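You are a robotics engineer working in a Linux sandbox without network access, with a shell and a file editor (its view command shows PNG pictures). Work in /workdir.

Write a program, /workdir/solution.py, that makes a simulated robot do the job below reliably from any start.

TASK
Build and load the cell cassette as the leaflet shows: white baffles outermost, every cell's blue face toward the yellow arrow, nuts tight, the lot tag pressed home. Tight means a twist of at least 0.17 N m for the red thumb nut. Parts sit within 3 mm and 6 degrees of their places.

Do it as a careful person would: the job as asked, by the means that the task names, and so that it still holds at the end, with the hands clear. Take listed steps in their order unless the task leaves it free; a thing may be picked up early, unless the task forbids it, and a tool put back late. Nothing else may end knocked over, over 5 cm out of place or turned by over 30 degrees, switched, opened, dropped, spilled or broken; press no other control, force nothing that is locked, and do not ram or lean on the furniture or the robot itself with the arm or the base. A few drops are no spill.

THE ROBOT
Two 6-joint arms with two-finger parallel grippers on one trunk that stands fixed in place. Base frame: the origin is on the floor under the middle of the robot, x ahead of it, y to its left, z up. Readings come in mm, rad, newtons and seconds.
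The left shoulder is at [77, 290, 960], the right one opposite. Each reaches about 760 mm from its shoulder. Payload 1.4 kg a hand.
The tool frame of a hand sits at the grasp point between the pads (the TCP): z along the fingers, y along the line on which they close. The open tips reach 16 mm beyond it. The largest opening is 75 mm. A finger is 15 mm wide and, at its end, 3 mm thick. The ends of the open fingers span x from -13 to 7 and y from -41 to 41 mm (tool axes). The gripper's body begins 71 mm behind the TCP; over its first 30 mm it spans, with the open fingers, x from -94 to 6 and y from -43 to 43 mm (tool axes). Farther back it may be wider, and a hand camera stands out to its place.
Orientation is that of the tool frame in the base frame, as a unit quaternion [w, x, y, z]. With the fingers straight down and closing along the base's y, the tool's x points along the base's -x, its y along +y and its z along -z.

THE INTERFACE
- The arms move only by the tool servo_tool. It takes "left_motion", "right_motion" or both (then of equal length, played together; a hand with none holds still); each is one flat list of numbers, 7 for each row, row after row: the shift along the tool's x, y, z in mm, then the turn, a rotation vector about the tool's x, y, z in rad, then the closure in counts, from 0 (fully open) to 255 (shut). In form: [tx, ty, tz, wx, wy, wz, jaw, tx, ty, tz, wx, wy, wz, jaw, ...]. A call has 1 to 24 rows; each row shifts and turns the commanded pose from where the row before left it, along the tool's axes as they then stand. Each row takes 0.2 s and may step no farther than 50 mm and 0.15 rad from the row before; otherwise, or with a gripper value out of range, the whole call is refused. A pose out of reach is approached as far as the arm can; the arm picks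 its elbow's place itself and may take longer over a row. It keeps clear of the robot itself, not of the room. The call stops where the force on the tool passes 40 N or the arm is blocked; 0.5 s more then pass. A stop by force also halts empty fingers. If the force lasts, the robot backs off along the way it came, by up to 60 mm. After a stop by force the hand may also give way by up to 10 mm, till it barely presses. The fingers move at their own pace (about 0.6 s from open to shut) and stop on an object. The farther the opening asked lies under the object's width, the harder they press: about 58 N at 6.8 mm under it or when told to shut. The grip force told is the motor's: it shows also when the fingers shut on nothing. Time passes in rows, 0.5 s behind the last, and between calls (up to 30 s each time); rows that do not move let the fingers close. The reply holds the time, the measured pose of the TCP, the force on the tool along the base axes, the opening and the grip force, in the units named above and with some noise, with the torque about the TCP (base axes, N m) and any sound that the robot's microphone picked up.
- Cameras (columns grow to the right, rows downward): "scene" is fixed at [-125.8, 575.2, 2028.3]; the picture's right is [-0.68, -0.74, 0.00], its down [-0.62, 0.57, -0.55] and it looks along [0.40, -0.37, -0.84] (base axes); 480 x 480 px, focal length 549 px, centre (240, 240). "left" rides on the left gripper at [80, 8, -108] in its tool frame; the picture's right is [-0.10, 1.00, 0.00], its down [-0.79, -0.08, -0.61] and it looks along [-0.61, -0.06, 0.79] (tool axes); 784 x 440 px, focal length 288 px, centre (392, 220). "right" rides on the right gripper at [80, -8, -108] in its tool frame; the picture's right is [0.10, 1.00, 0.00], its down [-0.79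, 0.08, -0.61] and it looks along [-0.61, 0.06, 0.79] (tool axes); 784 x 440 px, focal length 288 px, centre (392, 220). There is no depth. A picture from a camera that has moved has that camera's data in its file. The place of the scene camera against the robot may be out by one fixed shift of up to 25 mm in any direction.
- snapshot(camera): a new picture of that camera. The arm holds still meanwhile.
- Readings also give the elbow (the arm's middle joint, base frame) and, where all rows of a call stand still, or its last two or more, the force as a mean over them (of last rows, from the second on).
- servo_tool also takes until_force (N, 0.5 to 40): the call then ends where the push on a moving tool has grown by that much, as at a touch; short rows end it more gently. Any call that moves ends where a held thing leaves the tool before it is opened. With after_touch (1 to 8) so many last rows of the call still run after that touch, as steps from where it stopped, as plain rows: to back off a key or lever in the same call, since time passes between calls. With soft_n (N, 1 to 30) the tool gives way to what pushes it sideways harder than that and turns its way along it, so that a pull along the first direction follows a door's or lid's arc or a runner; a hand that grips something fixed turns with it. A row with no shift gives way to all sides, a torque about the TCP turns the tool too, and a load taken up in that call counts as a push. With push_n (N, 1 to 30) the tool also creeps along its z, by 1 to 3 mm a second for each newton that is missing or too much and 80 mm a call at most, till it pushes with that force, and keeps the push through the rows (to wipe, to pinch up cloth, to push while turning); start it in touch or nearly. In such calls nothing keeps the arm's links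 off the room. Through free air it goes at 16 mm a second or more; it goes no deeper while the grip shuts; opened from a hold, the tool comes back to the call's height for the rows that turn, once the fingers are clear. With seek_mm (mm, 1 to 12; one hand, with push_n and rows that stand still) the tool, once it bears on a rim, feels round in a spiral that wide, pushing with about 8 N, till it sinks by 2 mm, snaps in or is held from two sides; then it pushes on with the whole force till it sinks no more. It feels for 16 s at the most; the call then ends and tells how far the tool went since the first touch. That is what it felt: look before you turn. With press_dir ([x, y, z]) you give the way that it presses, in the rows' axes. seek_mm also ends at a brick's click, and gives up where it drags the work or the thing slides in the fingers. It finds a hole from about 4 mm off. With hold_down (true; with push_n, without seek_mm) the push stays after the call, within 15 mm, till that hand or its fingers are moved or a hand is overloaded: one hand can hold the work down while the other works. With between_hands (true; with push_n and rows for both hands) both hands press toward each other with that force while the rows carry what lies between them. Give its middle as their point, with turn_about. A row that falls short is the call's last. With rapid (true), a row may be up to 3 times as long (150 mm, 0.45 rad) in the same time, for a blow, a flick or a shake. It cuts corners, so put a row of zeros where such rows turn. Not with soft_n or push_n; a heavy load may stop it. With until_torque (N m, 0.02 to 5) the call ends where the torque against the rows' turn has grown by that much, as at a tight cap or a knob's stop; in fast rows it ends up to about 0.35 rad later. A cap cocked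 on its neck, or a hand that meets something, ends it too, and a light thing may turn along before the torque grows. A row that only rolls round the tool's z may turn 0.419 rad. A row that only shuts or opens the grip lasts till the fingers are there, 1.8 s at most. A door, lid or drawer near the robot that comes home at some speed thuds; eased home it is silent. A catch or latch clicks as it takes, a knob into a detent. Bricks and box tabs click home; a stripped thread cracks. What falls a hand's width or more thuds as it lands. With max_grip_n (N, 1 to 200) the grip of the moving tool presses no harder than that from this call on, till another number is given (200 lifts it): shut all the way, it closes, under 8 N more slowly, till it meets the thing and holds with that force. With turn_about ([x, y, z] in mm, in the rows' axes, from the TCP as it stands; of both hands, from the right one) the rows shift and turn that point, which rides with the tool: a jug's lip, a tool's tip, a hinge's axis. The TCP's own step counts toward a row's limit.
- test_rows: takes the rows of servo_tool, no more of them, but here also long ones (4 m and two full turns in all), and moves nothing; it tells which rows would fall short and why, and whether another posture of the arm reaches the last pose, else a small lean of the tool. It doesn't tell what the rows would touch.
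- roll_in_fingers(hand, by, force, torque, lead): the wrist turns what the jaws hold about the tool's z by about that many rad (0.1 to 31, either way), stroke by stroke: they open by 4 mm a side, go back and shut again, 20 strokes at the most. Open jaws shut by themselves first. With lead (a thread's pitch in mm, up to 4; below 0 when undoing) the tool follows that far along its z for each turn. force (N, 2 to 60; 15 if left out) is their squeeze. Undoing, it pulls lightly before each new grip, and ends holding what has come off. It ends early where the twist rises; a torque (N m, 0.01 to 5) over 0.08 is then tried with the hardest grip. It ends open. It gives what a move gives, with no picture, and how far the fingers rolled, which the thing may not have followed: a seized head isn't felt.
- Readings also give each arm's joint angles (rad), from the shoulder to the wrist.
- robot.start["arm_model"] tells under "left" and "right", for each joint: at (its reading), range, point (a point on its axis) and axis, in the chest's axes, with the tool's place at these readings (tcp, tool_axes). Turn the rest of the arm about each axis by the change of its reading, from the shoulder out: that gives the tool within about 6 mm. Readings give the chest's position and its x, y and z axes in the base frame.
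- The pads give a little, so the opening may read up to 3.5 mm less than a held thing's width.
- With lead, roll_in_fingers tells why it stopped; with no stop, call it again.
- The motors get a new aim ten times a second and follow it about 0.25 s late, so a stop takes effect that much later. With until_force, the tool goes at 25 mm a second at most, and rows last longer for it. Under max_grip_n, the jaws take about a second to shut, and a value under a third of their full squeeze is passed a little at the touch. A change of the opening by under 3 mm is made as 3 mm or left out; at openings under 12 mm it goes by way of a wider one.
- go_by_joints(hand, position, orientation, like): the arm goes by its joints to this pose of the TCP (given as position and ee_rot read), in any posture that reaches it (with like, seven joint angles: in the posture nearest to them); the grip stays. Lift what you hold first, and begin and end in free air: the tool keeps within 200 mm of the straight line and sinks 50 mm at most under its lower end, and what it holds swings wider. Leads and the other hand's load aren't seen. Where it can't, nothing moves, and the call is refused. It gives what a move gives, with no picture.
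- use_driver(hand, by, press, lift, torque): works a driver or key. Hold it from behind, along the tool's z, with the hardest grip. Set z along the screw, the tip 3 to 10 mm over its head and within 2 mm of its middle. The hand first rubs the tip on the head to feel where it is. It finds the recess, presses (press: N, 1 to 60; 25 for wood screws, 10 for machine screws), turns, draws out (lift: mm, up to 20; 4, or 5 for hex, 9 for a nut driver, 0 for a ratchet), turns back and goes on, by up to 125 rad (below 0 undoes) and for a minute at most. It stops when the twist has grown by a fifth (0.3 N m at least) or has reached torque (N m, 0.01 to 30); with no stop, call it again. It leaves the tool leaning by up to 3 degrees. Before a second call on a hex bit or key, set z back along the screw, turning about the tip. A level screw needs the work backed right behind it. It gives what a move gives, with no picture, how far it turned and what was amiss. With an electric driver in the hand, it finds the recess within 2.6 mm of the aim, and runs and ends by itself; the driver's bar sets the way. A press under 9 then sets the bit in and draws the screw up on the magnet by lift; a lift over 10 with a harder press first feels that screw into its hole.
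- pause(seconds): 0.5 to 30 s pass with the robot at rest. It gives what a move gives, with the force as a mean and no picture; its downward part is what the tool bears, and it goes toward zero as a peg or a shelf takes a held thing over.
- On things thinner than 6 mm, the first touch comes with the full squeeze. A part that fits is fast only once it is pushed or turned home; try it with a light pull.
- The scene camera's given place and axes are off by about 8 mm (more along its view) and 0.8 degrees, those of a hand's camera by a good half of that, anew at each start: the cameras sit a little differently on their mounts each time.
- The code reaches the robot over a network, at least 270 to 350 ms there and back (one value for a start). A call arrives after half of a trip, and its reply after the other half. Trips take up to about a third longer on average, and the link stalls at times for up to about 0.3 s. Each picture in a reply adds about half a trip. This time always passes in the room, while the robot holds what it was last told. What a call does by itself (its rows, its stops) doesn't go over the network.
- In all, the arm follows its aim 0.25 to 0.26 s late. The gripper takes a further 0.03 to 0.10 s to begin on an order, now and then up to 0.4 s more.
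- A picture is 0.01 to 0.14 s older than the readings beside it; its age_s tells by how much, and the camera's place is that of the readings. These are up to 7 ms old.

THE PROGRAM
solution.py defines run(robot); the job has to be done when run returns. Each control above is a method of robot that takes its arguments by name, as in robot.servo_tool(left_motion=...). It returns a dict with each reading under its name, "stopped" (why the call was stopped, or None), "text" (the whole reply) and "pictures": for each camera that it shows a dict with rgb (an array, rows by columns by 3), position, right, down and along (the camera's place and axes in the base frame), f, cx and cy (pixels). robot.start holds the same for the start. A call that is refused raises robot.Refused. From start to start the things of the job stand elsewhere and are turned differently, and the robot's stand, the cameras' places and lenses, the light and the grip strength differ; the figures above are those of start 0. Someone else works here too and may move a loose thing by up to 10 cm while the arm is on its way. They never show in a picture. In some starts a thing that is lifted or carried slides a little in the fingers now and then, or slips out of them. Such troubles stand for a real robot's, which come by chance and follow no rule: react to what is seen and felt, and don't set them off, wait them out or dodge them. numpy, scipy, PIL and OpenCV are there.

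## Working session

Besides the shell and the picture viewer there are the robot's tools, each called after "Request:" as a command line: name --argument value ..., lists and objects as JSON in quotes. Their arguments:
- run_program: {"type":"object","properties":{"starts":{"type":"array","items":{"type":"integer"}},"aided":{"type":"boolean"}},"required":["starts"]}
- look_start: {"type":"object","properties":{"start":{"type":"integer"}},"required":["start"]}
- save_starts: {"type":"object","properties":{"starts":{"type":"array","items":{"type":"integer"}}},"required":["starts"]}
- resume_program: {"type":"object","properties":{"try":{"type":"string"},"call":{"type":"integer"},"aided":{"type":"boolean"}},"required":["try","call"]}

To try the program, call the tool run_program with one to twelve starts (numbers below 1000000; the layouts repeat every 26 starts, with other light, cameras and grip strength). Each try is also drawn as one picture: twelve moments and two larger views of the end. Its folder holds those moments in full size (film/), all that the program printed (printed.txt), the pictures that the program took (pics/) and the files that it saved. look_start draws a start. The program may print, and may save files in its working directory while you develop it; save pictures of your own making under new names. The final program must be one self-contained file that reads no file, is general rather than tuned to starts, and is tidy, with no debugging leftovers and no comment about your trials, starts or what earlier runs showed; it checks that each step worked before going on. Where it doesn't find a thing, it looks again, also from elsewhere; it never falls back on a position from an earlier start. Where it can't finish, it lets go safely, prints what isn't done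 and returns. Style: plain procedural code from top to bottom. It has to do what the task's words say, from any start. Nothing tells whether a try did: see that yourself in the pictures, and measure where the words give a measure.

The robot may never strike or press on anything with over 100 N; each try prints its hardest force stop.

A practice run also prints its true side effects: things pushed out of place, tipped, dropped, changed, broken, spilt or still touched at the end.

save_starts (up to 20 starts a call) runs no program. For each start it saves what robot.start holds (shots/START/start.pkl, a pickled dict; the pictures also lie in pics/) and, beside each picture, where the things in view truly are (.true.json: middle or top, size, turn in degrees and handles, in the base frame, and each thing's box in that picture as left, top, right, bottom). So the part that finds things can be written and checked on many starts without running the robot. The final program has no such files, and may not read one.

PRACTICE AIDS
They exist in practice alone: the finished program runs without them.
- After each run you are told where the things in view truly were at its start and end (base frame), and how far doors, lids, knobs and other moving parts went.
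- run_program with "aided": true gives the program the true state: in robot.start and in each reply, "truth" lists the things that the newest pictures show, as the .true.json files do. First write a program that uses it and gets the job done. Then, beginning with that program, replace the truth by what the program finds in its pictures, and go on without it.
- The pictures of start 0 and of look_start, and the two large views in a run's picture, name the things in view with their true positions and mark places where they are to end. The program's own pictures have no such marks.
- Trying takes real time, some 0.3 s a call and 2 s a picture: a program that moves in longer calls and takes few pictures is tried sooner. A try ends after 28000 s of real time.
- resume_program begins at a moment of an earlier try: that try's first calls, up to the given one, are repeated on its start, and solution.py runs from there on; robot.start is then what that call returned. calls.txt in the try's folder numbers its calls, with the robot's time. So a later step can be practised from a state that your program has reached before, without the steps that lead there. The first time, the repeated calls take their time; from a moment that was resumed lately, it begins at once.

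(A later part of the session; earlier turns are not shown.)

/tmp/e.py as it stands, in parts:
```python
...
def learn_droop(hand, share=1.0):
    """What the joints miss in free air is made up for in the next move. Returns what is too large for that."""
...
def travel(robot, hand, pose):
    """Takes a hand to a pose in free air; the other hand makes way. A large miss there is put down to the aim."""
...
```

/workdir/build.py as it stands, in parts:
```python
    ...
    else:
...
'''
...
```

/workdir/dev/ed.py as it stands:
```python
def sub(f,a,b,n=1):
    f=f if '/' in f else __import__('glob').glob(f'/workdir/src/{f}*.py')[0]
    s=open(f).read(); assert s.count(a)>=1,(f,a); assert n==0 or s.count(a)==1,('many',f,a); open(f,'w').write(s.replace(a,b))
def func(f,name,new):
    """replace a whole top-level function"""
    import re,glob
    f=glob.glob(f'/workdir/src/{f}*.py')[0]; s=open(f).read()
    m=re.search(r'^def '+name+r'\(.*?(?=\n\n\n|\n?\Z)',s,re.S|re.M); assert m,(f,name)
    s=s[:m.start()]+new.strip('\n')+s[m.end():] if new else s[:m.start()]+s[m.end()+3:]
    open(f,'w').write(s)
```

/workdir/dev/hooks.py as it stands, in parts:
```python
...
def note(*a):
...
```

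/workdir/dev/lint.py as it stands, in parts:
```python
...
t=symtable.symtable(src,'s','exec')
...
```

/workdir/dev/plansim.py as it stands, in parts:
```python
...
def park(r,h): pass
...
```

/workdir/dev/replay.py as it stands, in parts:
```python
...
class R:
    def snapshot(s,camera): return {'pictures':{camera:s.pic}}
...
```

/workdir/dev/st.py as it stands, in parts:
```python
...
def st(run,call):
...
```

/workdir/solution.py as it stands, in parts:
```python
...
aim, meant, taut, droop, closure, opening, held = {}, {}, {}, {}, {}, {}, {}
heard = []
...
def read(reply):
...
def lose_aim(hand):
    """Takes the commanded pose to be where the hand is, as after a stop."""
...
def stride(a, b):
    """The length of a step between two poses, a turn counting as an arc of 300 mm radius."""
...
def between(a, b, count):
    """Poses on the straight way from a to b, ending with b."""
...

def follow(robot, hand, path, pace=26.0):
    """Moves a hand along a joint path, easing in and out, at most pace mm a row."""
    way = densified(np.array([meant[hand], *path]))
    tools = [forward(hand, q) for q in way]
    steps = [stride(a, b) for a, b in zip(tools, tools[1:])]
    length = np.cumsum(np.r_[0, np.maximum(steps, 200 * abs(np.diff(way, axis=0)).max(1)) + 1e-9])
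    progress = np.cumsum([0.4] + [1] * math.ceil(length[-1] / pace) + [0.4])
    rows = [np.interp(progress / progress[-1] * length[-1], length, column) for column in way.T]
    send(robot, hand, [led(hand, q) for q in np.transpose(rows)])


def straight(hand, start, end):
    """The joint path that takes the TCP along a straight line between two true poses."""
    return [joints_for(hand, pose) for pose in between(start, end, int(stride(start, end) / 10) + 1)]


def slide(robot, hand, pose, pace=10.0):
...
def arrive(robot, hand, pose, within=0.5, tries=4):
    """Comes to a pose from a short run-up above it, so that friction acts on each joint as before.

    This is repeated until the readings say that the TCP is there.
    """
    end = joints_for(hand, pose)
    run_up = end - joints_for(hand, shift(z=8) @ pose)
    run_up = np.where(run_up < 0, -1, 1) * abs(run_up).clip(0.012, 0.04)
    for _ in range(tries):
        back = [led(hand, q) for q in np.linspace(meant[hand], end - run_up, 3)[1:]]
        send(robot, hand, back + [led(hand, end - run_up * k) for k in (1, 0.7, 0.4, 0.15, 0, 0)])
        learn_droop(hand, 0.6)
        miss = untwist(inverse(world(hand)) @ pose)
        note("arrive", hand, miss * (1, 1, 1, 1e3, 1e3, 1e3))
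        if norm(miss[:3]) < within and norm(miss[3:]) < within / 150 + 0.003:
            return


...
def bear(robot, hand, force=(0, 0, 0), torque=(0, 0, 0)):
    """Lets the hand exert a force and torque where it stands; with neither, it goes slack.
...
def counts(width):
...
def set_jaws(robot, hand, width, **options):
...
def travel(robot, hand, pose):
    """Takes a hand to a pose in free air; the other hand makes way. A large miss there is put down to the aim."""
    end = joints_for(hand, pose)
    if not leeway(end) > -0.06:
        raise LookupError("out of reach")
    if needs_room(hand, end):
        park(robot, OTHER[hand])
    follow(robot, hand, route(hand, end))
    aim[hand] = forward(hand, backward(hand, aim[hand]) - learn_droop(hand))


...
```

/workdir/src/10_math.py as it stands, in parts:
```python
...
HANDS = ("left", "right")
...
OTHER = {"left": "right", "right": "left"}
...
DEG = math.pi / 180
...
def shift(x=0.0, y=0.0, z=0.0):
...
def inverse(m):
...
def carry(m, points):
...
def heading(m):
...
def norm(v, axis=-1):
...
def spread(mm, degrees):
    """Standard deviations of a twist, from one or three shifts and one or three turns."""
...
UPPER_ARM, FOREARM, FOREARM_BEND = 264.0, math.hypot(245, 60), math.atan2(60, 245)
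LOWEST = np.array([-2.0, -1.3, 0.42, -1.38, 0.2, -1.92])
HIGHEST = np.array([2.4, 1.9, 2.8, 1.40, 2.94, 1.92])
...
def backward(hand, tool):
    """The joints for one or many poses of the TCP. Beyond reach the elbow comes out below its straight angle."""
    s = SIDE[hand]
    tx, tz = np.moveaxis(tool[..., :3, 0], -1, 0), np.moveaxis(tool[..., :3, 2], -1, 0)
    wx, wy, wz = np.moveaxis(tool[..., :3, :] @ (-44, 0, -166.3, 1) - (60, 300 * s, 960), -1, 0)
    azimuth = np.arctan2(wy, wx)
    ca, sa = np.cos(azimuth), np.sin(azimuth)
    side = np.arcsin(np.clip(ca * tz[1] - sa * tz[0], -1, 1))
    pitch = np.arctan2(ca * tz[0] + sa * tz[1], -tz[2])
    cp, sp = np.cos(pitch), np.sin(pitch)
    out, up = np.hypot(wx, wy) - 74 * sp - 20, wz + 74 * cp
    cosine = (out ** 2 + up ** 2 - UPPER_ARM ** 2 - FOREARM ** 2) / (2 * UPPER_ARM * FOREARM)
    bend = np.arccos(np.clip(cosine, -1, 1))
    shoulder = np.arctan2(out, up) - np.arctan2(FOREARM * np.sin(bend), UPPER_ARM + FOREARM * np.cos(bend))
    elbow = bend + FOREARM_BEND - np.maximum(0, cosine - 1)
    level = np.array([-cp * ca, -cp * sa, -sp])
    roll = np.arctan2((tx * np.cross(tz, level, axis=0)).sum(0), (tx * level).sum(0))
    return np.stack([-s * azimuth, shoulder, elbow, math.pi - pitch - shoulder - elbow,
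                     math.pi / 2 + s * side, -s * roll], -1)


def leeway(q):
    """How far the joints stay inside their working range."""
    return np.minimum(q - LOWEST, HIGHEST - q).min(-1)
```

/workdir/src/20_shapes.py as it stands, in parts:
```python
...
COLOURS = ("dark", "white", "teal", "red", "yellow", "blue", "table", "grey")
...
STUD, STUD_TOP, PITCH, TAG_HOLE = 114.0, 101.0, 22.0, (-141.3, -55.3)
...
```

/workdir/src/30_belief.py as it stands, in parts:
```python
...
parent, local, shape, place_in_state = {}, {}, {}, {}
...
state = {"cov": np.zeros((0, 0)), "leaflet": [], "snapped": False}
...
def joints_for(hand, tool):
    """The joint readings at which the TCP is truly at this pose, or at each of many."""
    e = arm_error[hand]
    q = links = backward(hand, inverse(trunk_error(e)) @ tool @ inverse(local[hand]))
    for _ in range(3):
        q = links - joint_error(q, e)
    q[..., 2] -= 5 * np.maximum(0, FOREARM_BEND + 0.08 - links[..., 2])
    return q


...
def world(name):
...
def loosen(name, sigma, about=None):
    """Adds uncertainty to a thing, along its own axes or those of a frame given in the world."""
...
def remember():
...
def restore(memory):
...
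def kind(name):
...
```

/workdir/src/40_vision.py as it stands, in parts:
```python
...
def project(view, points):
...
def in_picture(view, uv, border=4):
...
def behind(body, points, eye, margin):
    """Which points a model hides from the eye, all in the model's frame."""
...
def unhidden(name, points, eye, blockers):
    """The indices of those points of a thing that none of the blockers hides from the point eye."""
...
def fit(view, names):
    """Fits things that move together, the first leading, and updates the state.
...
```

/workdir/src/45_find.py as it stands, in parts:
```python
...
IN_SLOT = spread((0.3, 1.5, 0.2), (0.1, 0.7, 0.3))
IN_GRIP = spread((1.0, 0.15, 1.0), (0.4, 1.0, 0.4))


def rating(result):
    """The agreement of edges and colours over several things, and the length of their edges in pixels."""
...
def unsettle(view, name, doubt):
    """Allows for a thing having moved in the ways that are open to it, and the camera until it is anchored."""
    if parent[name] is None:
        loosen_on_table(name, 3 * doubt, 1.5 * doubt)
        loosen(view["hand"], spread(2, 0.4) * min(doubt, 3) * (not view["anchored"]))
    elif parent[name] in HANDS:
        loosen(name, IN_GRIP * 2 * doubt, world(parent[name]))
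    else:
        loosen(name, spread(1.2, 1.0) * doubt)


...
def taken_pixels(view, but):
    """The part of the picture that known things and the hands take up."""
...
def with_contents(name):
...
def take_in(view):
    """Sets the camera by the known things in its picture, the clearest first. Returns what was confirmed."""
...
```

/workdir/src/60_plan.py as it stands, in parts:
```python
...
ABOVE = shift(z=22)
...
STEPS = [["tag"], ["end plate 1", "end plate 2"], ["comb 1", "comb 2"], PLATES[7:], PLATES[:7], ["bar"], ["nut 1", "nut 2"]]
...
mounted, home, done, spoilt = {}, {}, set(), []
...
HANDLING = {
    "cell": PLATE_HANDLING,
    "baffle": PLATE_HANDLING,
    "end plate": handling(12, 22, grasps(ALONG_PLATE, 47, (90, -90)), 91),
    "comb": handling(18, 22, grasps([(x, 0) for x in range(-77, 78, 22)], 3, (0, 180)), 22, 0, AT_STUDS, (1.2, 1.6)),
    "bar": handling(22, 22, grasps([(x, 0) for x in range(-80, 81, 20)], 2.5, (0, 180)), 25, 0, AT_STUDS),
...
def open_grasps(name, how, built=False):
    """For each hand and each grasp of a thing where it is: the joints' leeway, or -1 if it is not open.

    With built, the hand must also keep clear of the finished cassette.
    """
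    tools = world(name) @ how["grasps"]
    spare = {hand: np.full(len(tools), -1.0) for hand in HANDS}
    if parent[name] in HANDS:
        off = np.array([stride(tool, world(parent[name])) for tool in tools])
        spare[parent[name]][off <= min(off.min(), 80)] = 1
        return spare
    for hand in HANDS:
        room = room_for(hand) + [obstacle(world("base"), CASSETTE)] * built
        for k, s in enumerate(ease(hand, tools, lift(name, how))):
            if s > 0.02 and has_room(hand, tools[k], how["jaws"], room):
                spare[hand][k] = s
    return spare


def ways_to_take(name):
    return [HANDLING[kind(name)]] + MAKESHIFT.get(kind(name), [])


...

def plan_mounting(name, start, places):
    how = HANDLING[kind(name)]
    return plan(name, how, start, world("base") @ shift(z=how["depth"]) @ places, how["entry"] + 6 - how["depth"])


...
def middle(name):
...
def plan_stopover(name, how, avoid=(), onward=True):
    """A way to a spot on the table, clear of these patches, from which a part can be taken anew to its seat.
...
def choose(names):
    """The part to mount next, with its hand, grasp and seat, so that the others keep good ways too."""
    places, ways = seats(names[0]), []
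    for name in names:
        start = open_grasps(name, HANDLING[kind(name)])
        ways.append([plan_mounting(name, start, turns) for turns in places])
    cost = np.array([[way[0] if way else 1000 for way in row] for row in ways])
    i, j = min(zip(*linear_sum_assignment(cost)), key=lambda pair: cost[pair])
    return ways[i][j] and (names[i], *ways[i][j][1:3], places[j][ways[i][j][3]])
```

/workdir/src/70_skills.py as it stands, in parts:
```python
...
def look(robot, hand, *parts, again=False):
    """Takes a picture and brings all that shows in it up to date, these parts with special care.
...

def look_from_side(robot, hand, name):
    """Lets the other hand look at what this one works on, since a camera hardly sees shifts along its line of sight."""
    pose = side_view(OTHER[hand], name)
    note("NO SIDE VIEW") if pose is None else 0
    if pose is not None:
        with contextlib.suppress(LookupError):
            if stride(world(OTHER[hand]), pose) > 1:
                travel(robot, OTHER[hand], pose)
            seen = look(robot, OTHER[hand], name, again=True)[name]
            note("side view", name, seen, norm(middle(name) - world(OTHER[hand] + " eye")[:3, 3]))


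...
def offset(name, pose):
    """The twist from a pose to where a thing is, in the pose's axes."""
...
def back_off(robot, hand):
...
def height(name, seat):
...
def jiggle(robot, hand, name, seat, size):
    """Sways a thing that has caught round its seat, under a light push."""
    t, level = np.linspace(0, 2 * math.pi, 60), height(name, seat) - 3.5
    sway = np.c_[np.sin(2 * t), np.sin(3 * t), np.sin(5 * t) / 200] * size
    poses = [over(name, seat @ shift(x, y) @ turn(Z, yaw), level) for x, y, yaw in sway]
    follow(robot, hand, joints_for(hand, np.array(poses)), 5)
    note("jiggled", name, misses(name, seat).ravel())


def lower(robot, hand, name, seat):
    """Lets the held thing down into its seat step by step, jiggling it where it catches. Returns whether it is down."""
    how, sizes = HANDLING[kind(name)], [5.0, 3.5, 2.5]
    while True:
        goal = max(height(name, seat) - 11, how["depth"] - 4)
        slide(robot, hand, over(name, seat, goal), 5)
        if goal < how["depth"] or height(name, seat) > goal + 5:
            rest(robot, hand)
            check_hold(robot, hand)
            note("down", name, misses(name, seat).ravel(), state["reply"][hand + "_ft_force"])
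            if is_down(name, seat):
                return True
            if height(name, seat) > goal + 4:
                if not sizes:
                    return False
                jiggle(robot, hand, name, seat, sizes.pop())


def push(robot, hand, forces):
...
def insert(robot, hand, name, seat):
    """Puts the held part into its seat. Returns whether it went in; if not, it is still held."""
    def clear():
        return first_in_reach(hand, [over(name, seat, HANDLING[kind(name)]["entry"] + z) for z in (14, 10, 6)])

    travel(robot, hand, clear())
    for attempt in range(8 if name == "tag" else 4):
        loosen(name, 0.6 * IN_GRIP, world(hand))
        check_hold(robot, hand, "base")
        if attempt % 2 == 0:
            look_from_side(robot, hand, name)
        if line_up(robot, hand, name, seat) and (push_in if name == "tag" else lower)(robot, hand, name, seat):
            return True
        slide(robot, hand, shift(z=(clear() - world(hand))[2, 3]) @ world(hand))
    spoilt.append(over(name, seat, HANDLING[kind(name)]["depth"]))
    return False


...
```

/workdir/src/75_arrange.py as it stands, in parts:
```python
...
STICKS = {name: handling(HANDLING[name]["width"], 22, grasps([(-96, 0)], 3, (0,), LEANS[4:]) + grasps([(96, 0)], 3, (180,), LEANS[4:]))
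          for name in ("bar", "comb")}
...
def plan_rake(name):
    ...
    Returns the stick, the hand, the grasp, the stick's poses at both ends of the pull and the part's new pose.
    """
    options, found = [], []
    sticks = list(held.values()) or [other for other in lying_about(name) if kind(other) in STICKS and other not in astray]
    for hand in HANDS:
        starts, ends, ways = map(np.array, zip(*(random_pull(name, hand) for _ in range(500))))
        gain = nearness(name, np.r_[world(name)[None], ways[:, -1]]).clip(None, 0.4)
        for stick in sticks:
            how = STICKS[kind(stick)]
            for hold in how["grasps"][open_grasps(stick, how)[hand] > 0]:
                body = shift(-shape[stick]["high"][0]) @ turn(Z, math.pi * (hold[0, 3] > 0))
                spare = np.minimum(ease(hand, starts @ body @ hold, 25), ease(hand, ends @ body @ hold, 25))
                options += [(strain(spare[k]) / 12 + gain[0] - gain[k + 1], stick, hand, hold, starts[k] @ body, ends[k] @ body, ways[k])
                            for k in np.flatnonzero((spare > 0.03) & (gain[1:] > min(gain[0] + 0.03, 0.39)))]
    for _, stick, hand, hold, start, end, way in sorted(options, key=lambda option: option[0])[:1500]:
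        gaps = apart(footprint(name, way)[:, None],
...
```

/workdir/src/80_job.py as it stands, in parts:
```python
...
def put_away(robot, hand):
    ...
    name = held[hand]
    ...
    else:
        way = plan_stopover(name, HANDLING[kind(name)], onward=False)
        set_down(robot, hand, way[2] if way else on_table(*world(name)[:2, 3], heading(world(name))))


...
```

```bash
cd /workdir && git log --oneline 2>/dev/null | head -3; cp -r src src_028 2>/dev/null; cat > /tmp/e1.py <<'E'
import sys; sys.path.insert(0,'dev')
from ed import *
sub('10','''LOWEST = np.array([-2.0, -1.3, 0.42, -1.38, 0.2, -1.92])''','''LOWEST = np.array([-2.0, -1.3, 0.42, -1.38, 0.2, -1.92])''')
sub('10','elbow = bend + FOREARM_BEND - np.maximum(0, cosine - 1)','elbow = bend + FOREARM_BEND - np.sqrt(2 * np.maximum(0, cosine - 1))')
func('10','leeway','''
def leeway(q):
    """How far the joints stay inside their working range; the last 100 mm before the arm is straight count as 1 rad."""
    bend = q[..., 2] - FOREARM_BEND
    return np.minimum(np.minimum(q - LOWEST, HIGHEST - q).min(-1), 0.645 * bend * abs(bend) - 0.07)
''')
sub('30','''    q[..., 2] -= 5 * np.maximum(0, FOREARM_BEND + 0.08 - links[..., 2])
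''','')
sub('50','''def follow(robot, hand, path, pace=26.0):
    """Moves a hand along a joint path, easing in and out, at most pace mm a row."""
''','''def require_reach(hand, path):
    if min(leeway(np.array(path))) < min(-0.06, leeway(meant[hand]) - 0.01):
        raise LookupError("out of reach")


def follow(robot, hand, path, pace=26.0):
    """Moves a hand along a joint path, easing in and out, at most pace mm a row."""
    require_reach(hand, path)
''')
sub('50','''    end = joints_for(hand, pose)
    run_up = end''','''    end = joints_for(hand, pose)
    require_reach(hand, [end])
    run_up = end''')
sub('50','''    if not leeway(end) > -0.06:
        raise LookupError("out of reach")
''','''    require_reach(hand, [end])
''')
E
python /tmp/e1.py; cat ps.sh; sed -n 1,200p dev/plansim.py | head -90
```

```text
#!/bin/bash
# ps.sh layouts... : plansim on two cores
export OMP_NUM_THREADS=1 OPENBLAS_NUM_THREADS=1
for s in "$@"; do ls -d runs/*_start$s | while read d; do ls $d/cp_*survey.pkl >/dev/null 2>&1 && basename $d; done | tail -1; done | xargs -P2 -n1 timeout 400 python dev/plansim.py 2>&1 | sed -E 's/ \([-0-9, ]+\)->\([-0-9, ]+\)( \||$)/,/g; s/ by (base|rack|end plate [12]) (left|right)//g; s/aside //g; s/DRAG //g; s/\([-0-9, ]+\)->/>/g' | cut -c1-${W:-420}
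"""plansim.py run ... : runs the job logic with ideal skills from a survey checkpoint"""
exec(open('/workdir/dev/st.py').read())
out=[]
def wake(r): pass
def survey(r): pass
def examine(r,n): pass
def park(r,h): pass
def recover(r): pass
def pick(r,hand,name,hold,how): put(name,hand,inverse(hold)); held[hand]=name; out.append(f'aside {name} {where0[name]}' )
def set_down(r,hand,spot): n=held.pop(hand); put(n,None,spot); out[-1]+=f'->{where(n)}'
def transfer(r,name,hand,hold,seat): put(name,'base',seat); mounted[name]=seat
def fasten(r,n): return True
def drag(robot,way,blockers,handle,hand,hold):
    name=root(handle)
    for other in blockers:
        if not stop_over(robot, other, list(footprint(name, way, 14)), False): out.append('NOPLACE '+other); raise LookupError("no place for " + other)
    a=where(name); put(name,None,way[-1]); out.append(f'DRAG {name} {a}->{where(name)} by {handle} {hand} [{len(done)}]')
def rake(robot,name):
    for pulls in range(5):
        way=None if graspable(name) else plan_rake(name); a=where(name)
        if not way: break
        put(way[0],way[1],inverse(way[2])); held[way[1]]=way[0]; set_joints(way[1],joints_for(way[1],ABOVE@way[4]@way[2]))
        put(name,None,way[5]); out.append(f'RAKE {name} {a}->{where(name)} {way[:2]}')
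    for h in list(held):
        out.append('stick'); put_away(robot,h); set_joints(h,joints_for(h,mirrored(h,330,460,970,0,5)))
    if not pulls: out.append('norake '+name)
    return pulls>0
if __name__=='__main__':
  VERB=int(os.environ.get('V',0))
  for r in sys.argv[1:]:
    cp(r,'survey'); c=np.concatenate([footprint(n,world(n)) for n in THINGS]); state['table']=c.min(0)-(0,80),c.max(0)+(0,80); out.clear(); t=time.time(); where0={n:where(n) for n in THINGS}
    try: work(None); res='OK'
    except RuntimeError as e: res='FAIL '+str(e)
    print(r,res,round(time.time()-t),'s:',' | '.join(out),flush=True)
```

```bash
cd /workdir && cat > /tmp/e2.py <<'E'
import sys; sys.path.insert(0,'dev')
from ed import *
func('50','require_reach','''
def joints_in_reach(hand, tool):
    """The joints for one or many poses of the TCP. Raises LookupError if the arm cannot take them all."""
    q = joints_for(hand, np.array(tool))
    if leeway(q).min() < min(-0.06, leeway(meant[hand]) - 0.01):
        raise LookupError("out of reach")
    return q
''')
sub('50','''    require_reach(hand, path)
''','')
sub('50','''    end = joints_for(hand, pose)
    require_reach(hand, [end])
    run_up = end''','''    end = joints_in_reach(hand, pose)
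    run_up = end''')
sub('50','''    end = joints_for(hand, pose)
    require_reach(hand, [end])
''','''    end = joints_in_reach(hand, pose)
''')
sub('50','''    return [joints_for(hand, pose) for pose in between(start, end, int(stride(start, end) / 10) + 1)]''',
'''    return list(joints_in_reach(hand, between(start, end, int(stride(start, end) / 10) + 1)))''')
sub('70','follow(robot, hand, joints_for(hand, np.array(poses)), 5)','follow(robot, hand, joints_in_reach(hand, poses), 5)')
# held things: plan with the actual hold
sub('60','''    if parent[name] in HANDS:
        off = np.array([stride(tool, world(parent[name])) for tool in tools])
        spare[parent[name]][off <= min(off.min(), 80)] = 1
        return spare
''','''    if parent[name] in HANDS:
        spare[parent[name]][:] = 1
        return spare
''')
sub('60','''def ways_to_take(name):''','''def as_held(name, how):
    """A way of handling a thing, narrowed to the present grasp if it is in a hand."""
    return dict(how, grasps=inverse(local[name])[None], costs=np.zeros(1)) if parent[name] in HANDS else how


def ways_to_take(name):''')
sub('60','''def plan_mounting(name, start, places):
    how = HANDLING[kind(name)]
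''','''def plan_mounting(name, start, places):
    how = as_held(name, HANDLING[kind(name)])
''')
sub('60','start = open_grasps(name, HANDLING[kind(name)])\n        ways','start = open_grasps(name, as_held(name, HANDLING[kind(name)]))\n        ways')
sub('75','how = STICKS[kind(stick)]\n','how = as_held(stick, STICKS[kind(stick)])\n')
sub('80','way = plan_stopover(name, HANDLING[kind(name)], onward=False)','way = plan_stopover(name, as_held(name, HANDLING[kind(name)]), onward=False)')
# held plates
sub('45','''IN_GRIP = spread((1.0, 0.15, 1.0), (0.4, 1.0, 0.4))''','''IN_GRIP = spread((1.0, 0.15, 1.0), (0.4, 1.0, 0.4))
SLIP = spread((1.5, 0.25, 1.5), (0.7, 2.3, 0.7))''')
sub('45','loosen(name, IN_GRIP * 2 * doubt, world(parent[name]))','loosen(name, SLIP * doubt, world(parent[name]))')
E
python /tmp/e2.py; grep -n -E 'fit comb|find comb|SOUGHT|TRUE comb|TRANSFER comb' runs/028_start5/log.txt | sed -n 1,400p | awk '$1+0>0' | grep -A22 -m1 'SOUGHT comb' | cut -c1-110;  grep -n -E 'find comb' runs/028_start5/log.txt | tail -30 | cut -c1-100
```

```text
936:268 589.4 SOUGHT comb 1 True
939:270 596.3   fit comb 1 0 0.92 927.96
946:274 604.0   fit comb 1 0 0.92 1248.89
952:278 610.3   fit comb 1 0 0.88 1318.08
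959:281 618.4   fit comb 1 0 0.87 1317.34
963:290 633.6   fit comb 1 0 0.91 926.67
967:290 633.6 TRANSFER comb 1 left [  0.  -66.5  54. ] [ 0. -0. -1.]
968:293 644.6   fit comb 1 0 0.95 1498.52
977:296 649.7   fit comb 1 0 0.96 1747.54
993:300 656.7   fit comb 1 0 0.92 1338.9
997:303 667.5   fit comb 1 0 0.93 1340.54
998:303 667.5    TRUE comb 1 [ 24.2 -70.8  98. ] err [-21.8  -0.8  -0.8] tilt 0
1007:305 674.3   fit comb 1 0 0.79 703.56
1008:305 674.3   fit comb 1 1 0.79 698.19
1009:305 674.3   fit comb 1 4 0.76 671.71
1010:305 674.3    TRUE comb 1 [ 25.2 -70.8  98. ] err [-22.5  -0.1  -0.9] tilt 0
1017:309 683.6   fit comb 1 0 0.92 1340.0
1018:309 683.6    TRUE comb 1 [ 21.6 -64.6  87. ] err [-22.1  -0.6  -0.3] tilt 1
1022:312 687.6   fit comb 1 0 0.88 1339.72
1023:312 687.6    TRUE comb 1 [ 23.4 -66.7  81. ] err [-21.9  -0.2  -0.5] tilt 1
1028:316 696.0   fit comb 1 0 0.89 1339.41
1029:316 696.0    TRUE comb 1 [ 23.4 -66.7  81. ] err [-21.8  -1.   -1. ] tilt 1
1034:321 706.7   fit comb 1 0 0.87 1336.76
22:4 5.9 find comb 1 483.57 197.04 174.81 0.85 0.93 1.0
23:4 5.9 find comb 1 646.87 470.15 170.26 0.85 1.39 1.0
24:4 5.9 find comb 1 463.77 198.96 175.46 0.76 0.96 0.98
25:4 5.9 find comb 1 625.65 473.83 170.39 0.77 1.44 0.97
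26:4 5.9 find comb 1 505.54 195.49 174.56 0.77 0.9 0.92
27:4 5.9 find comb 1 483.57 197.04 354.81 0.61 0.79 0.96
28:4 5.9 find comb 1 646.87 470.15 350.26 0.71 1.01 0.98
29:4 5.9 find comb 2 483.38 197.43 175.07 0.85 0.93 1.0
30:4 5.9 find comb 2 505.55 196.13 175.62 0.77 0.9 0.92
31:4 5.9 find comb 2 463.02 199.18 175.12 0.85 0.93 1.0
32:4 5.9 find comb 2 525.19 193.66 -184.68 0.69 0.88 0.91
33:4 5.9 find comb 2 463.11 197.32 -6.87 0.59 0.83 0.96
34:4 5.9 find comb 2 483.38 197.43 355.07 0.61 0.8 0.96
35:4 5.9 find comb 2 505.55 196.13 355.62 0.6 0.77 0.93
929:268 589.4 find comb 1 642.35 464.07 169.75 0.84 0.75 1.0
930:268 589.4 find comb 1 620.85 467.48 169.32 0.83 0.69 1.0
931:268 589.4 find comb 1 663.16 459.9 169.83 0.81 0.78 0.94
932:268 589.4 find comb 1 598.57 472.09 169.12 0.82 0.62 0.96
933:268 589.4 find comb 1 684.97 456.49 169.85 0.76 0.75 0.84
934:268 589.4 find comb 1 642.35 464.07 349.75 0.59 0.62 1.0
935:268 589.4 find comb 1 620.85 467.48 349.32 0.6 0.56 0.98
2140:895 1871.3 find comb 1 486.17 458.6 10.04 0.92 0.76 1.0
2141:895 1871.3 find comb 1 503.07 461.78 10.14 0.82 0.87 0.98
2142:895 1871.3 find comb 1 520.77 464.57 9.92 0.75 0.91 0.91
2143:895 1871.3 find comb 1 484.47 458.61 -170.1 0.5 0.88 0.98
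2144:895 1871.3 find comb 1 465.63 454.66 10.66 0.92 0.76 1.0
2145:895 1871.3 find comb 1 486.17 458.6 190.04 0.5 0.88 0.98
2146:895 1871.3 find comb 1 503.07 461.78 190.14 0.5 0.94 0.96
```

```bash
cd /workdir && cat > /tmp/e3.py <<'E'
import sys; sys.path.insert(0,'dev')
from ed import *
func('45','confirm','''
def count_teeth(view, name, quality):
    """A comb fits almost as well one tooth off, so both neighbours are tried."""
    start = best = remember()
    for step in (-PITCH, PITCH):
        local[name] = local[name] @ shift(step)
        loosen(name, spread(0.5, 0.1))
        other = rating(fit(view, [name]))[0]
        note("  tooth", name, step, other - quality)
        if other > quality + 0.025:
            best, quality = remember(), other
        restore(start)
    restore(best)


def confirm(view, name):
    """Fits a thing with what it holds, looking farther off while the fit is poor, and keeps a good result.

    A farther fit must be clearly better. Returns whether the thing is there, or None if too little of it shows.
    """
    start, needed, best = remember(), 0.0, None
    for doubt in (0, 1, 4):
        unsettle(view, name, doubt)
        quality, length = rating(fit(view, with_contents(name)))
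        note("  fit", name, doubt, quality, length) if length else 0
        weight = 120 if parent[name] in HANDS else length
        if quality > 0.68 + 0.02 * doubt and length > 25 and weight * (quality - 0.5) > needed:
            needed, best = weight * (quality - 0.47) + 6, (remember(), quality)
        restore(start)
        if length <= 25 and not doubt:
            return None
        if best and quality > 0.85:
            break
    if best:
        restore(best[0])
        view["anchored"] |= parent[name] is None and length > 200
        if kind(name) == "comb" and parent[name] != "base" and length > 500:
            count_teeth(view, name, best[1])
    return bool(best)
''')
E
python /tmp/e3.py; cat dev/st.py | head -60
```

```text
import glob,pickle,gzip,sys,time,os,json
_src=''.join(open(f).read() for f in sorted(glob.glob('/workdir/src/*.py')))
exec(compile(_src,'src','exec'))
_h=open('/workdir/dev/hooks.py').read()
exec(_h[_h.index('_EXTRA'):_h.index('def checkpoint')]); exec(open('/workdir/dev/lib.py').read().split('\n',2)[2])
def cp(run,label):
    _load(pickle.load(open(sorted(glob.glob(f'/workdir/runs/{run}/cp_*_{label}.pkl'))[-1],'rb')))
    state.setdefault('rack',world('rack'))
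    if 'table' not in state:
        c=np.concatenate([footprint(n,world(n)) for n in THINGS]); state['table']=c.min(0),c.max(0)
_J={}
def rgb_of(run,pic):
    if run not in _J: _J[run]=[(f,json.load(open(f))) for f in sorted(glob.glob(f'/workdir/runs/{run}/pics/*t.json'))]
    f=min(_J[run],key=lambda fj:norm(np.array(fj[1]['position'])-pic['position'])+100*norm(np.array(fj[1]['along'])-pic['along']))[0]
    return cv2.imread(f[:-4]+'png')[...,::-1].copy()
def st(run,call):
    f=glob.glob(f'/workdir/runs/{run}/st_{call:04d}_*.gz')[0]; d=pickle.load(gzip.open(f)); _load(d); h,w=d['args']
    pic=dict(d['pic']); pic['rgb']=rgb_of(run,pic); v=make_view(h,pic,w); v['rgb']=pic['rgb']; return v
def where(n):
    m=world(n)@inverse(LYING.get(kind(n),np.eye(4))); return (*m[:2,3].round().astype(int).tolist(),round(heading(m)/DEG))
```

```bash
cd /workdir && export OMP_NUM_THREADS=1 OPENBLAS_NUM_THREADS=1; cat > /tmp/t1.py <<'E'
exec(open('/workdir/dev/st.py').read())
LOG=[]
def note(*a):
    if a[0]=='  tooth': LOG.append((a[1][-1],int(a[2]),round(a[3],2)))
for run,lo,hi in (('028_start5',269,322),('028_start1',0,0)):
    fs=sorted(glob.glob(f'runs/{run}/st_*gz'))
    if not hi:
        L=[l for l in open(f'runs/{run}/log.txt') if 'TRANSFER comb' in l]; lo=int(L[0].split()[0]); hi=lo+75
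    for f in fs:
        c=int(f.split('_')[-2])
        if lo<=c<=hi:
            v=st(run,c); LOG.clear(); t=time.time(); take_in(v)
            for n in held.values(): confirm(v,n)
            print(run[-2:],c,v['hand'],list(held.values()),LOG,round(time.time()-t,1))
E
python /tmp/t1.py
```

```text
t5 270 left [] [('1', -22, np.float64(-0.1)), ('1', 22, np.float64(0.07))] 0.7
t5 274 left [] [('1', -22, np.float64(-0.08)), ('1', 22, np.float64(0.02))] 0.2
t5 278 left ['comb 1'] [('1', -22, np.float64(-0.13)), ('1', 22, np.float64(0.04))] 0.2
t5 281 left ['comb 1'] [('1', -22, np.float64(-0.1)), ('1', 22, np.float64(0.03))] 0.9
t5 290 left [] [('1', -22, np.float64(-0.1)), ('1', 22, np.float64(0.07))] 0.4
t5 293 left [] [('1', -22, np.float64(-0.0)), ('1', 22, np.float64(0.02))] 0.4
t5 296 left [] [('1', -22, np.float64(-0.01)), ('1', 22, np.float64(0.01))] 0.8
t5 300 left ['comb 1'] [('1', -22, np.float64(-0.0)), ('1', 22, np.float64(0.0))] 0.9
t5 303 left ['comb 1'] [('1', -22, np.float64(0.0)), ('1', 22, np.float64(0.01))] 0.5
t5 305 right ['comb 1'] [('1', -22, np.float64(-0.06)), ('1', 22, np.float64(0.07))] 1.4
t5 309 left ['comb 1'] [('1', -22, np.float64(0.0)), ('1', 22, np.float64(0.0))] 0.4
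t5 312 left ['comb 1'] [('1', -22, np.float64(0.01)), ('1', 22, np.float64(0.03))] 0.4
t5 316 left ['comb 1'] [('1', -22, np.float64(-0.0)), ('1', 22, np.float64(0.02))] 0.4
t5 321 left ['comb 1'] [('1', -22, np.float64(0.01)), ('1', 22, np.float64(0.03))] 0.4
t1 245 left [] [] 0.3
t1 247 left [] [('2', -22, np.float64(-0.01)), ('2', 22, np.float64(-0.08)), ('1', -22, np.float64(-0.0)), ('1', 22, np.float64(0.0))] 1.2
t1 251 left [] [('2', -22, np.float64(-0.01)), ('2', 22, np.float64(-0.07)), ('1', -22, np.float64(-0.01)), ('1', 22, np.float64(-0.0))] 1.0
t1 255 left ['comb 2'] [('1', -22, np.float64(0.0)), ('1', 22, np.float64(0.01)), ('2', -22, np.float64(-0.01)), ('2', 22, np.float64(-0.07))] 1.1
t1 258 left ['comb 2'] [('2', -22, np.float64(-0.01)), ('2', 22, np.float64(-0.06))] 0.5
t1 260 right ['comb 2'] [('2', -22, np.float64(-0.17)), ('2', 22, np.float64(-0.0))] 0.8
t1 264 left ['comb 2'] [('2', -22, np.float64(-0.01)), ('2', 22, np.float64(-0.07))] 0.4
t1 269 left ['comb 2'] [('2', -22, np.float64(-0.0)), ('2', 22, np.float64(-0.05))] 0.4
t1 274 left [] [] 0.3
t1 277 right [] [('1', -22, np.float64(0.02)), ('1', 22, np.float64(-0.06))] 0.4
t1 281 right [] [('1', -22, np.float64(-0.02)), ('1', 22, np.float64(-0.04))] 0.3
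t1 286 right ['comb 1'] [('1', -22, np.float64(0.03)), ('1', 22, np.float64(-0.08))] 0.7
t1 289 right ['comb 1'] [('1', -22, np.float64(0.01)), ('1', 22, np.float64(-0.05))] 0.8
t1 291 left ['comb 1'] [('1', -22, np.float64(-0.06)), ('1', 22, np.float64(-0.06))] 0.6
t1 295 right ['comb 1'] [('1', -22, np.float64(0.03)), ('1', 22, np.float64(-0.06))] 0.6
t1 299 right ['comb 1'] [('1', -22, np.float64(-0.0)), ('1', 22, np.float64(-0.06))] 0.7
t1 303 right ['comb 1'] [('1', -22, np.float64(0.01)), ('1', 22, np.float64(-0.05))] 0.7
t1 307 right ['comb 1'] [('1', -22, np.float64(0.0)), ('1', 22, np.float64(-0.05))] 0.7
t1 313 right ['comb 1'] [('1', -22, np.float64(0.05)), ('1', 22, np.float64(-0.08))] 0.7
t1 318 right [] [] 0.3
```

```bash
cd /workdir && export OMP_NUM_THREADS=1 OPENBLAS_NUM_THREADS=1; cat > /tmp/e4.py <<'E'
import sys; sys.path.insert(0,'dev')
from ed import *
func('45','count_teeth','''
def count_teeth(view, name):
    """A comb's edges fit almost as well one tooth off, so the colours round its ends decide."""
    camera, others = world(view["hand"] + " eye"), set(shape) - {name}
    spots = np.array([(x, -4, 7) for x in range(-147, 148, 2)], float)
    spots = spots[unhidden(name, spots, camera[:3, 3], others)]
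    uv = project(view, carry(inverse(camera) @ world(name), spots)).round().astype(int)
    spots, (u, v) = spots[in_picture(view, uv)], uv[in_picture(view, uv)].T
    teal, bare = (view["maps"][8 + COLOURS.index(colour), v, u] == 0 for colour in ("teal", "table"))
    teal &= ~taken_pixels(view, set(shape) - {other for other in others if kind(other) == "comb"})[v, u]
    eye, wrong = carry(inverse(world(name)), camera[:3, 3]), {}
    for step in (0, -PITCH, PITCH):
        covered = behind(shape[name], spots - (step, 0, 0), eye - (step, 0, 0), 0.0)
        wrong[step] = (covered & bare).sum() + (teal & ~covered).sum() + 6 * bool(step)
    note("  tooth", name, list(wrong.values()))
    local[name] = local[name] @ shift(min(wrong, key=wrong.get))
''')
sub('45','''            needed, best = weight * (quality - 0.47) + 6, (remember(), quality)''','''            needed, best = weight * (quality - 0.47) + 6, remember()''')
sub('45','''        restore(best[0])
        view["anchored"] |= parent[name] is None and length > 200
        if kind(name) == "comb" and parent[name] != "base" and length > 500:
            count_teeth(view, name, best[1])
''','''        restore(best)
        view["anchored"] |= parent[name] is None and length > 200
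        if kind(name) == "comb" and parent[name] != "base":
            count_teeth(view, name)
''')
E
python /tmp/e4.py; cat > /tmp/t1.py <<'E'
exec(open('/workdir/dev/st.py').read())
LOG=[]
def note(*a):
    if a[0]=='  tooth': LOG.append((a[1][-1],*map(int,a[2])))
for run,lo,hi in (('028_start5',269,322),('028_start1',0,0),('028_start11',0,0),('028_start14',0,0),('028_start20',0,0),('028_start23',0,0),('028_start24',0,0)):
    fs=sorted(glob.glob(f'runs/{run}/st_*gz')); LOG.clear()
    if not hi:
        L=[l for l in open(f'runs/{run}/log.txt') if 'TRANSFER comb' in l]; lo=int(L[0].split()[0]); hi=lo+75
    for f in fs:
        c=int(f.split('_')[-2])
        if lo<=c<=hi:
            v=st(run,c); take_in(v)
            for n in held.values(): confirm(v,n)
    print(run[-2:],len(LOG),'max wrong0',max(l[1] for l in LOG),[l[1:] for l in LOG if l[1]>1 or min(l[2:])<l[1]+3])
E
python /tmp/t1.py
```

```text
t5 14 max wrong0 12 [(12, 21, 6), (11, 18, 6), (11, 20, 6), (8, 25, 6), (3, 20, 6), (12, 29, 7)]
t1 21 max wrong0 2 [(2, 15, 9)]
11 19 max wrong0 1 []
14 25 max wrong0 1 []
20 23 max wrong0 2 [(2, 19, 18)]
23 21 max wrong0 2 [(2, 21, 25), (2, 19, 8)]
24 23 max wrong0 1 []
```

```bash
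cd /workdir && cat > /tmp/e5.py <<'E'
import sys; sys.path.insert(0,'dev')
from ed import *
sub('45','+ 6 * bool(step)','+ 4 * bool(step)')
sub('70','''        if attempt % 2 == 0:
            look_from_side(robot, hand, name)
''','''        look_from_side(robot, hand, name)
''')
sub('70','''    for attempt in range(8 if name == "tag" else 4):''','''    for _ in range(8 if name == "tag" else 4):''')
sub('70','''                if not sizes:
                    return False
                jiggle''','''                if not sizes:
                    return False
                if len(sizes) < 3:
                    look_from_side(robot, hand, name)
                jiggle''')
E
python /tmp/e5.py; cat > exp/nut.py <<'E'
STEPS[:]=[STEPS[1],STEPS[5],STEPS[6]]; CAP=1900
def fetch_early(robot,name): pass
def _nut(name):
    T=state.get('truth') or []
    if isinstance(T,dict): T=T.get('things') or sum([v if isinstance(v,list) else [] for v in T.values()],[])
    c=[t for t in T if 'nut' in t['name'] and norm(np.array(t['centre'])-middle(name))<40]
    if not c: return None
    if not state.get('shown'): state['shown']=1; note('NUTTRUTH',c[0])
    return c[0]['yaw'],c[0]['centre'][2]
def _ramp(robot,hand,name,leads,grip_n):
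    set_jaws(robot, hand, 0, max_grip_n=grip_n); h0=world(hand); heard.clear()
    for lead in leads:
        for k in range(4):
            bear(robot, hand, torque=(0, 0, -lead))
            m=state['reply'][hand+'_moment'][2]
            if k%2: robot.snapshot(camera=hand)
            note('RAMP',lead,'hand',heading(h0@inverse(world(hand)))/DEG,'M',m,'open',opening[hand],state['reply'][hand+'_gripper_force'],_nut(name) if k%2 else '',heard)
        if heard or opening[hand]<21 or heading(h0@inverse(world(hand)))>1.6: break
    bear(robot,hand); set_jaws(robot,hand,39); robot.snapshot(camera=hand); note('RAMP end',_nut(name))
    return heard or m>0.7
def tighten(robot, name, hand, holds):
    seat, jaws = mounted[name], HANDLING["nut"]["jaws"]
    def tools(z):
        return world("base") @ shift(z=height(name, seat) + z) @ seat @ holds
    lean=math.acos(-holds[0][2,2])/DEG
    builtin = lean<1 and (name=='nut 1')==(int(robot.start['left_position'][0]*10)%2==0)
    note('TIGHTEN',name,hand,len(holds),lean,builtin)
    park(robot, OTHER[hand]); closure[hand] = counts(jaws)
    k0=len(holds)//2 if builtin else 0
    travel(robot, hand, ABOVE @ tools(0)[k0]); look(robot, hand, name); slide(robot, hand, tools(0)[k0], 7)
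    if builtin:
        for i in range(3):
            loosen(name, spread((0.05, 0.05, 2), 0.05)); look(robot, hand, name); arrive(robot, hand, tools(0)[k0], 1, 2)
            r=robot.roll_in_fingers(hand=hand,by=31,force=15,torque=0.25,lead=1.0); read(r); lose_aim(hand)
            closure[hand] = counts(jaws); set_jaws(robot,hand,jaws)
            robot.snapshot(camera=hand); note('ROLLED',_nut(name),offset(hand,tools(0)[k0])*(1,1,1,57,57,57))
            if 'twist' in r['text'] and i>0 or height(name,seat)<1.2: break
    else:
      for i in range(1400 // len(holds)):
        loosen(name, spread((0.05, 0.05, 0.5), 0.05))
        look(robot, hand, name); y0=_nut(name)
        if norm(offset(hand, tools(0)[0])[:3]) > 1.5:
            arrive(robot, hand, tools(0)[0], 1.5, 2)
        set_jaws(robot, hand, 0, max_grip_n=9)
        o=opening[hand]; n=len(holds) if height(name,seat)>1.9 else 9
        with contextlib.suppress(LookupError):
            follow(robot, hand, joints_for(hand, tools(0)[:n]), 40)
        m=state["reply"][hand + "_moment"][2]
        note("stroke", n*5-5, y0, height(name, seat), o, opening[hand], offset(hand, tools(0)[n-1])*(1,1,1,57,57,57), m)
        walked=opening[hand]<22
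        set_jaws(robot, hand, jaws)
        stop = np.argmin([stride(tool, world(hand)) for tool in tools(0)])
        follow(robot, hand, joints_for(hand, tools(0)[stop::-1]), 40)
        learn_droop(hand, 0.5)
        if height(name,seat)<2.2 and (m>0.12 or walked): break
    for leads,g in (((200,300,400),60),((400,500,600),200),((600,750,900),200),((1000,1300,1600),200)):
        loosen(name, spread((0.05, 0.05, 0.5), 0.05)); look(robot, hand, name); arrive(robot, hand, tools(0)[0], 1, 2)
        note('RAMP start',height(name,seat),_nut(name))
        stop=_ramp(robot,hand,name,leads,g)
        k = np.argmin([stride(tool, world(hand)) for tool in tools(0)])
        follow(robot, hand, joints_for(hand, tools(0)[k::-1]), 40)
        if stop: break
    back_off(robot, hand)
    return True
E
python build.py exp/nut.py && python dev/lint.py
```

```text
unused local x in circle
unused local y in circle
unused local z in circle
unused local radius in circle
unused local y0 in teeth
unused local y1 in teeth
unused local z0 in teeth
unused local z1 in teeth
unused local end in teeth
unused local bevel in teeth
unused local r in genexpr
unused local name in family
unused local k in add_hand
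unused local edge in thinned
unused local probe in thinned
unused local arms in fit
unused local step in between
unused local step in densified
unused local progress in follow
unused local hand in obstacles
unused local ignored in obstacles
unused local arch in route
unused local scatter in near_lookout
unused local feet in place_leaflet
unused local back in footprint
unused local floor in grasps
unused local turns in seats
unused local taken in seats
unused local hand in ease
unused local tools in ease
unused local tool in stand_off
unused local along in plan
unused local room in best_stroke
unused local but in lying_about
unused local leg in plan_stopover
unused local start in choose
unused local level in jiggle
unused local name in nearness
unused local poses in nearness
unused local name in best_handle
unused local way in best_handle
unused local B in _truth
unused local robot in fetch_early
unused local name in fetch_early
unused local name in _nut
unused top: ['_', '_load', 'hand_over', 'os']
```

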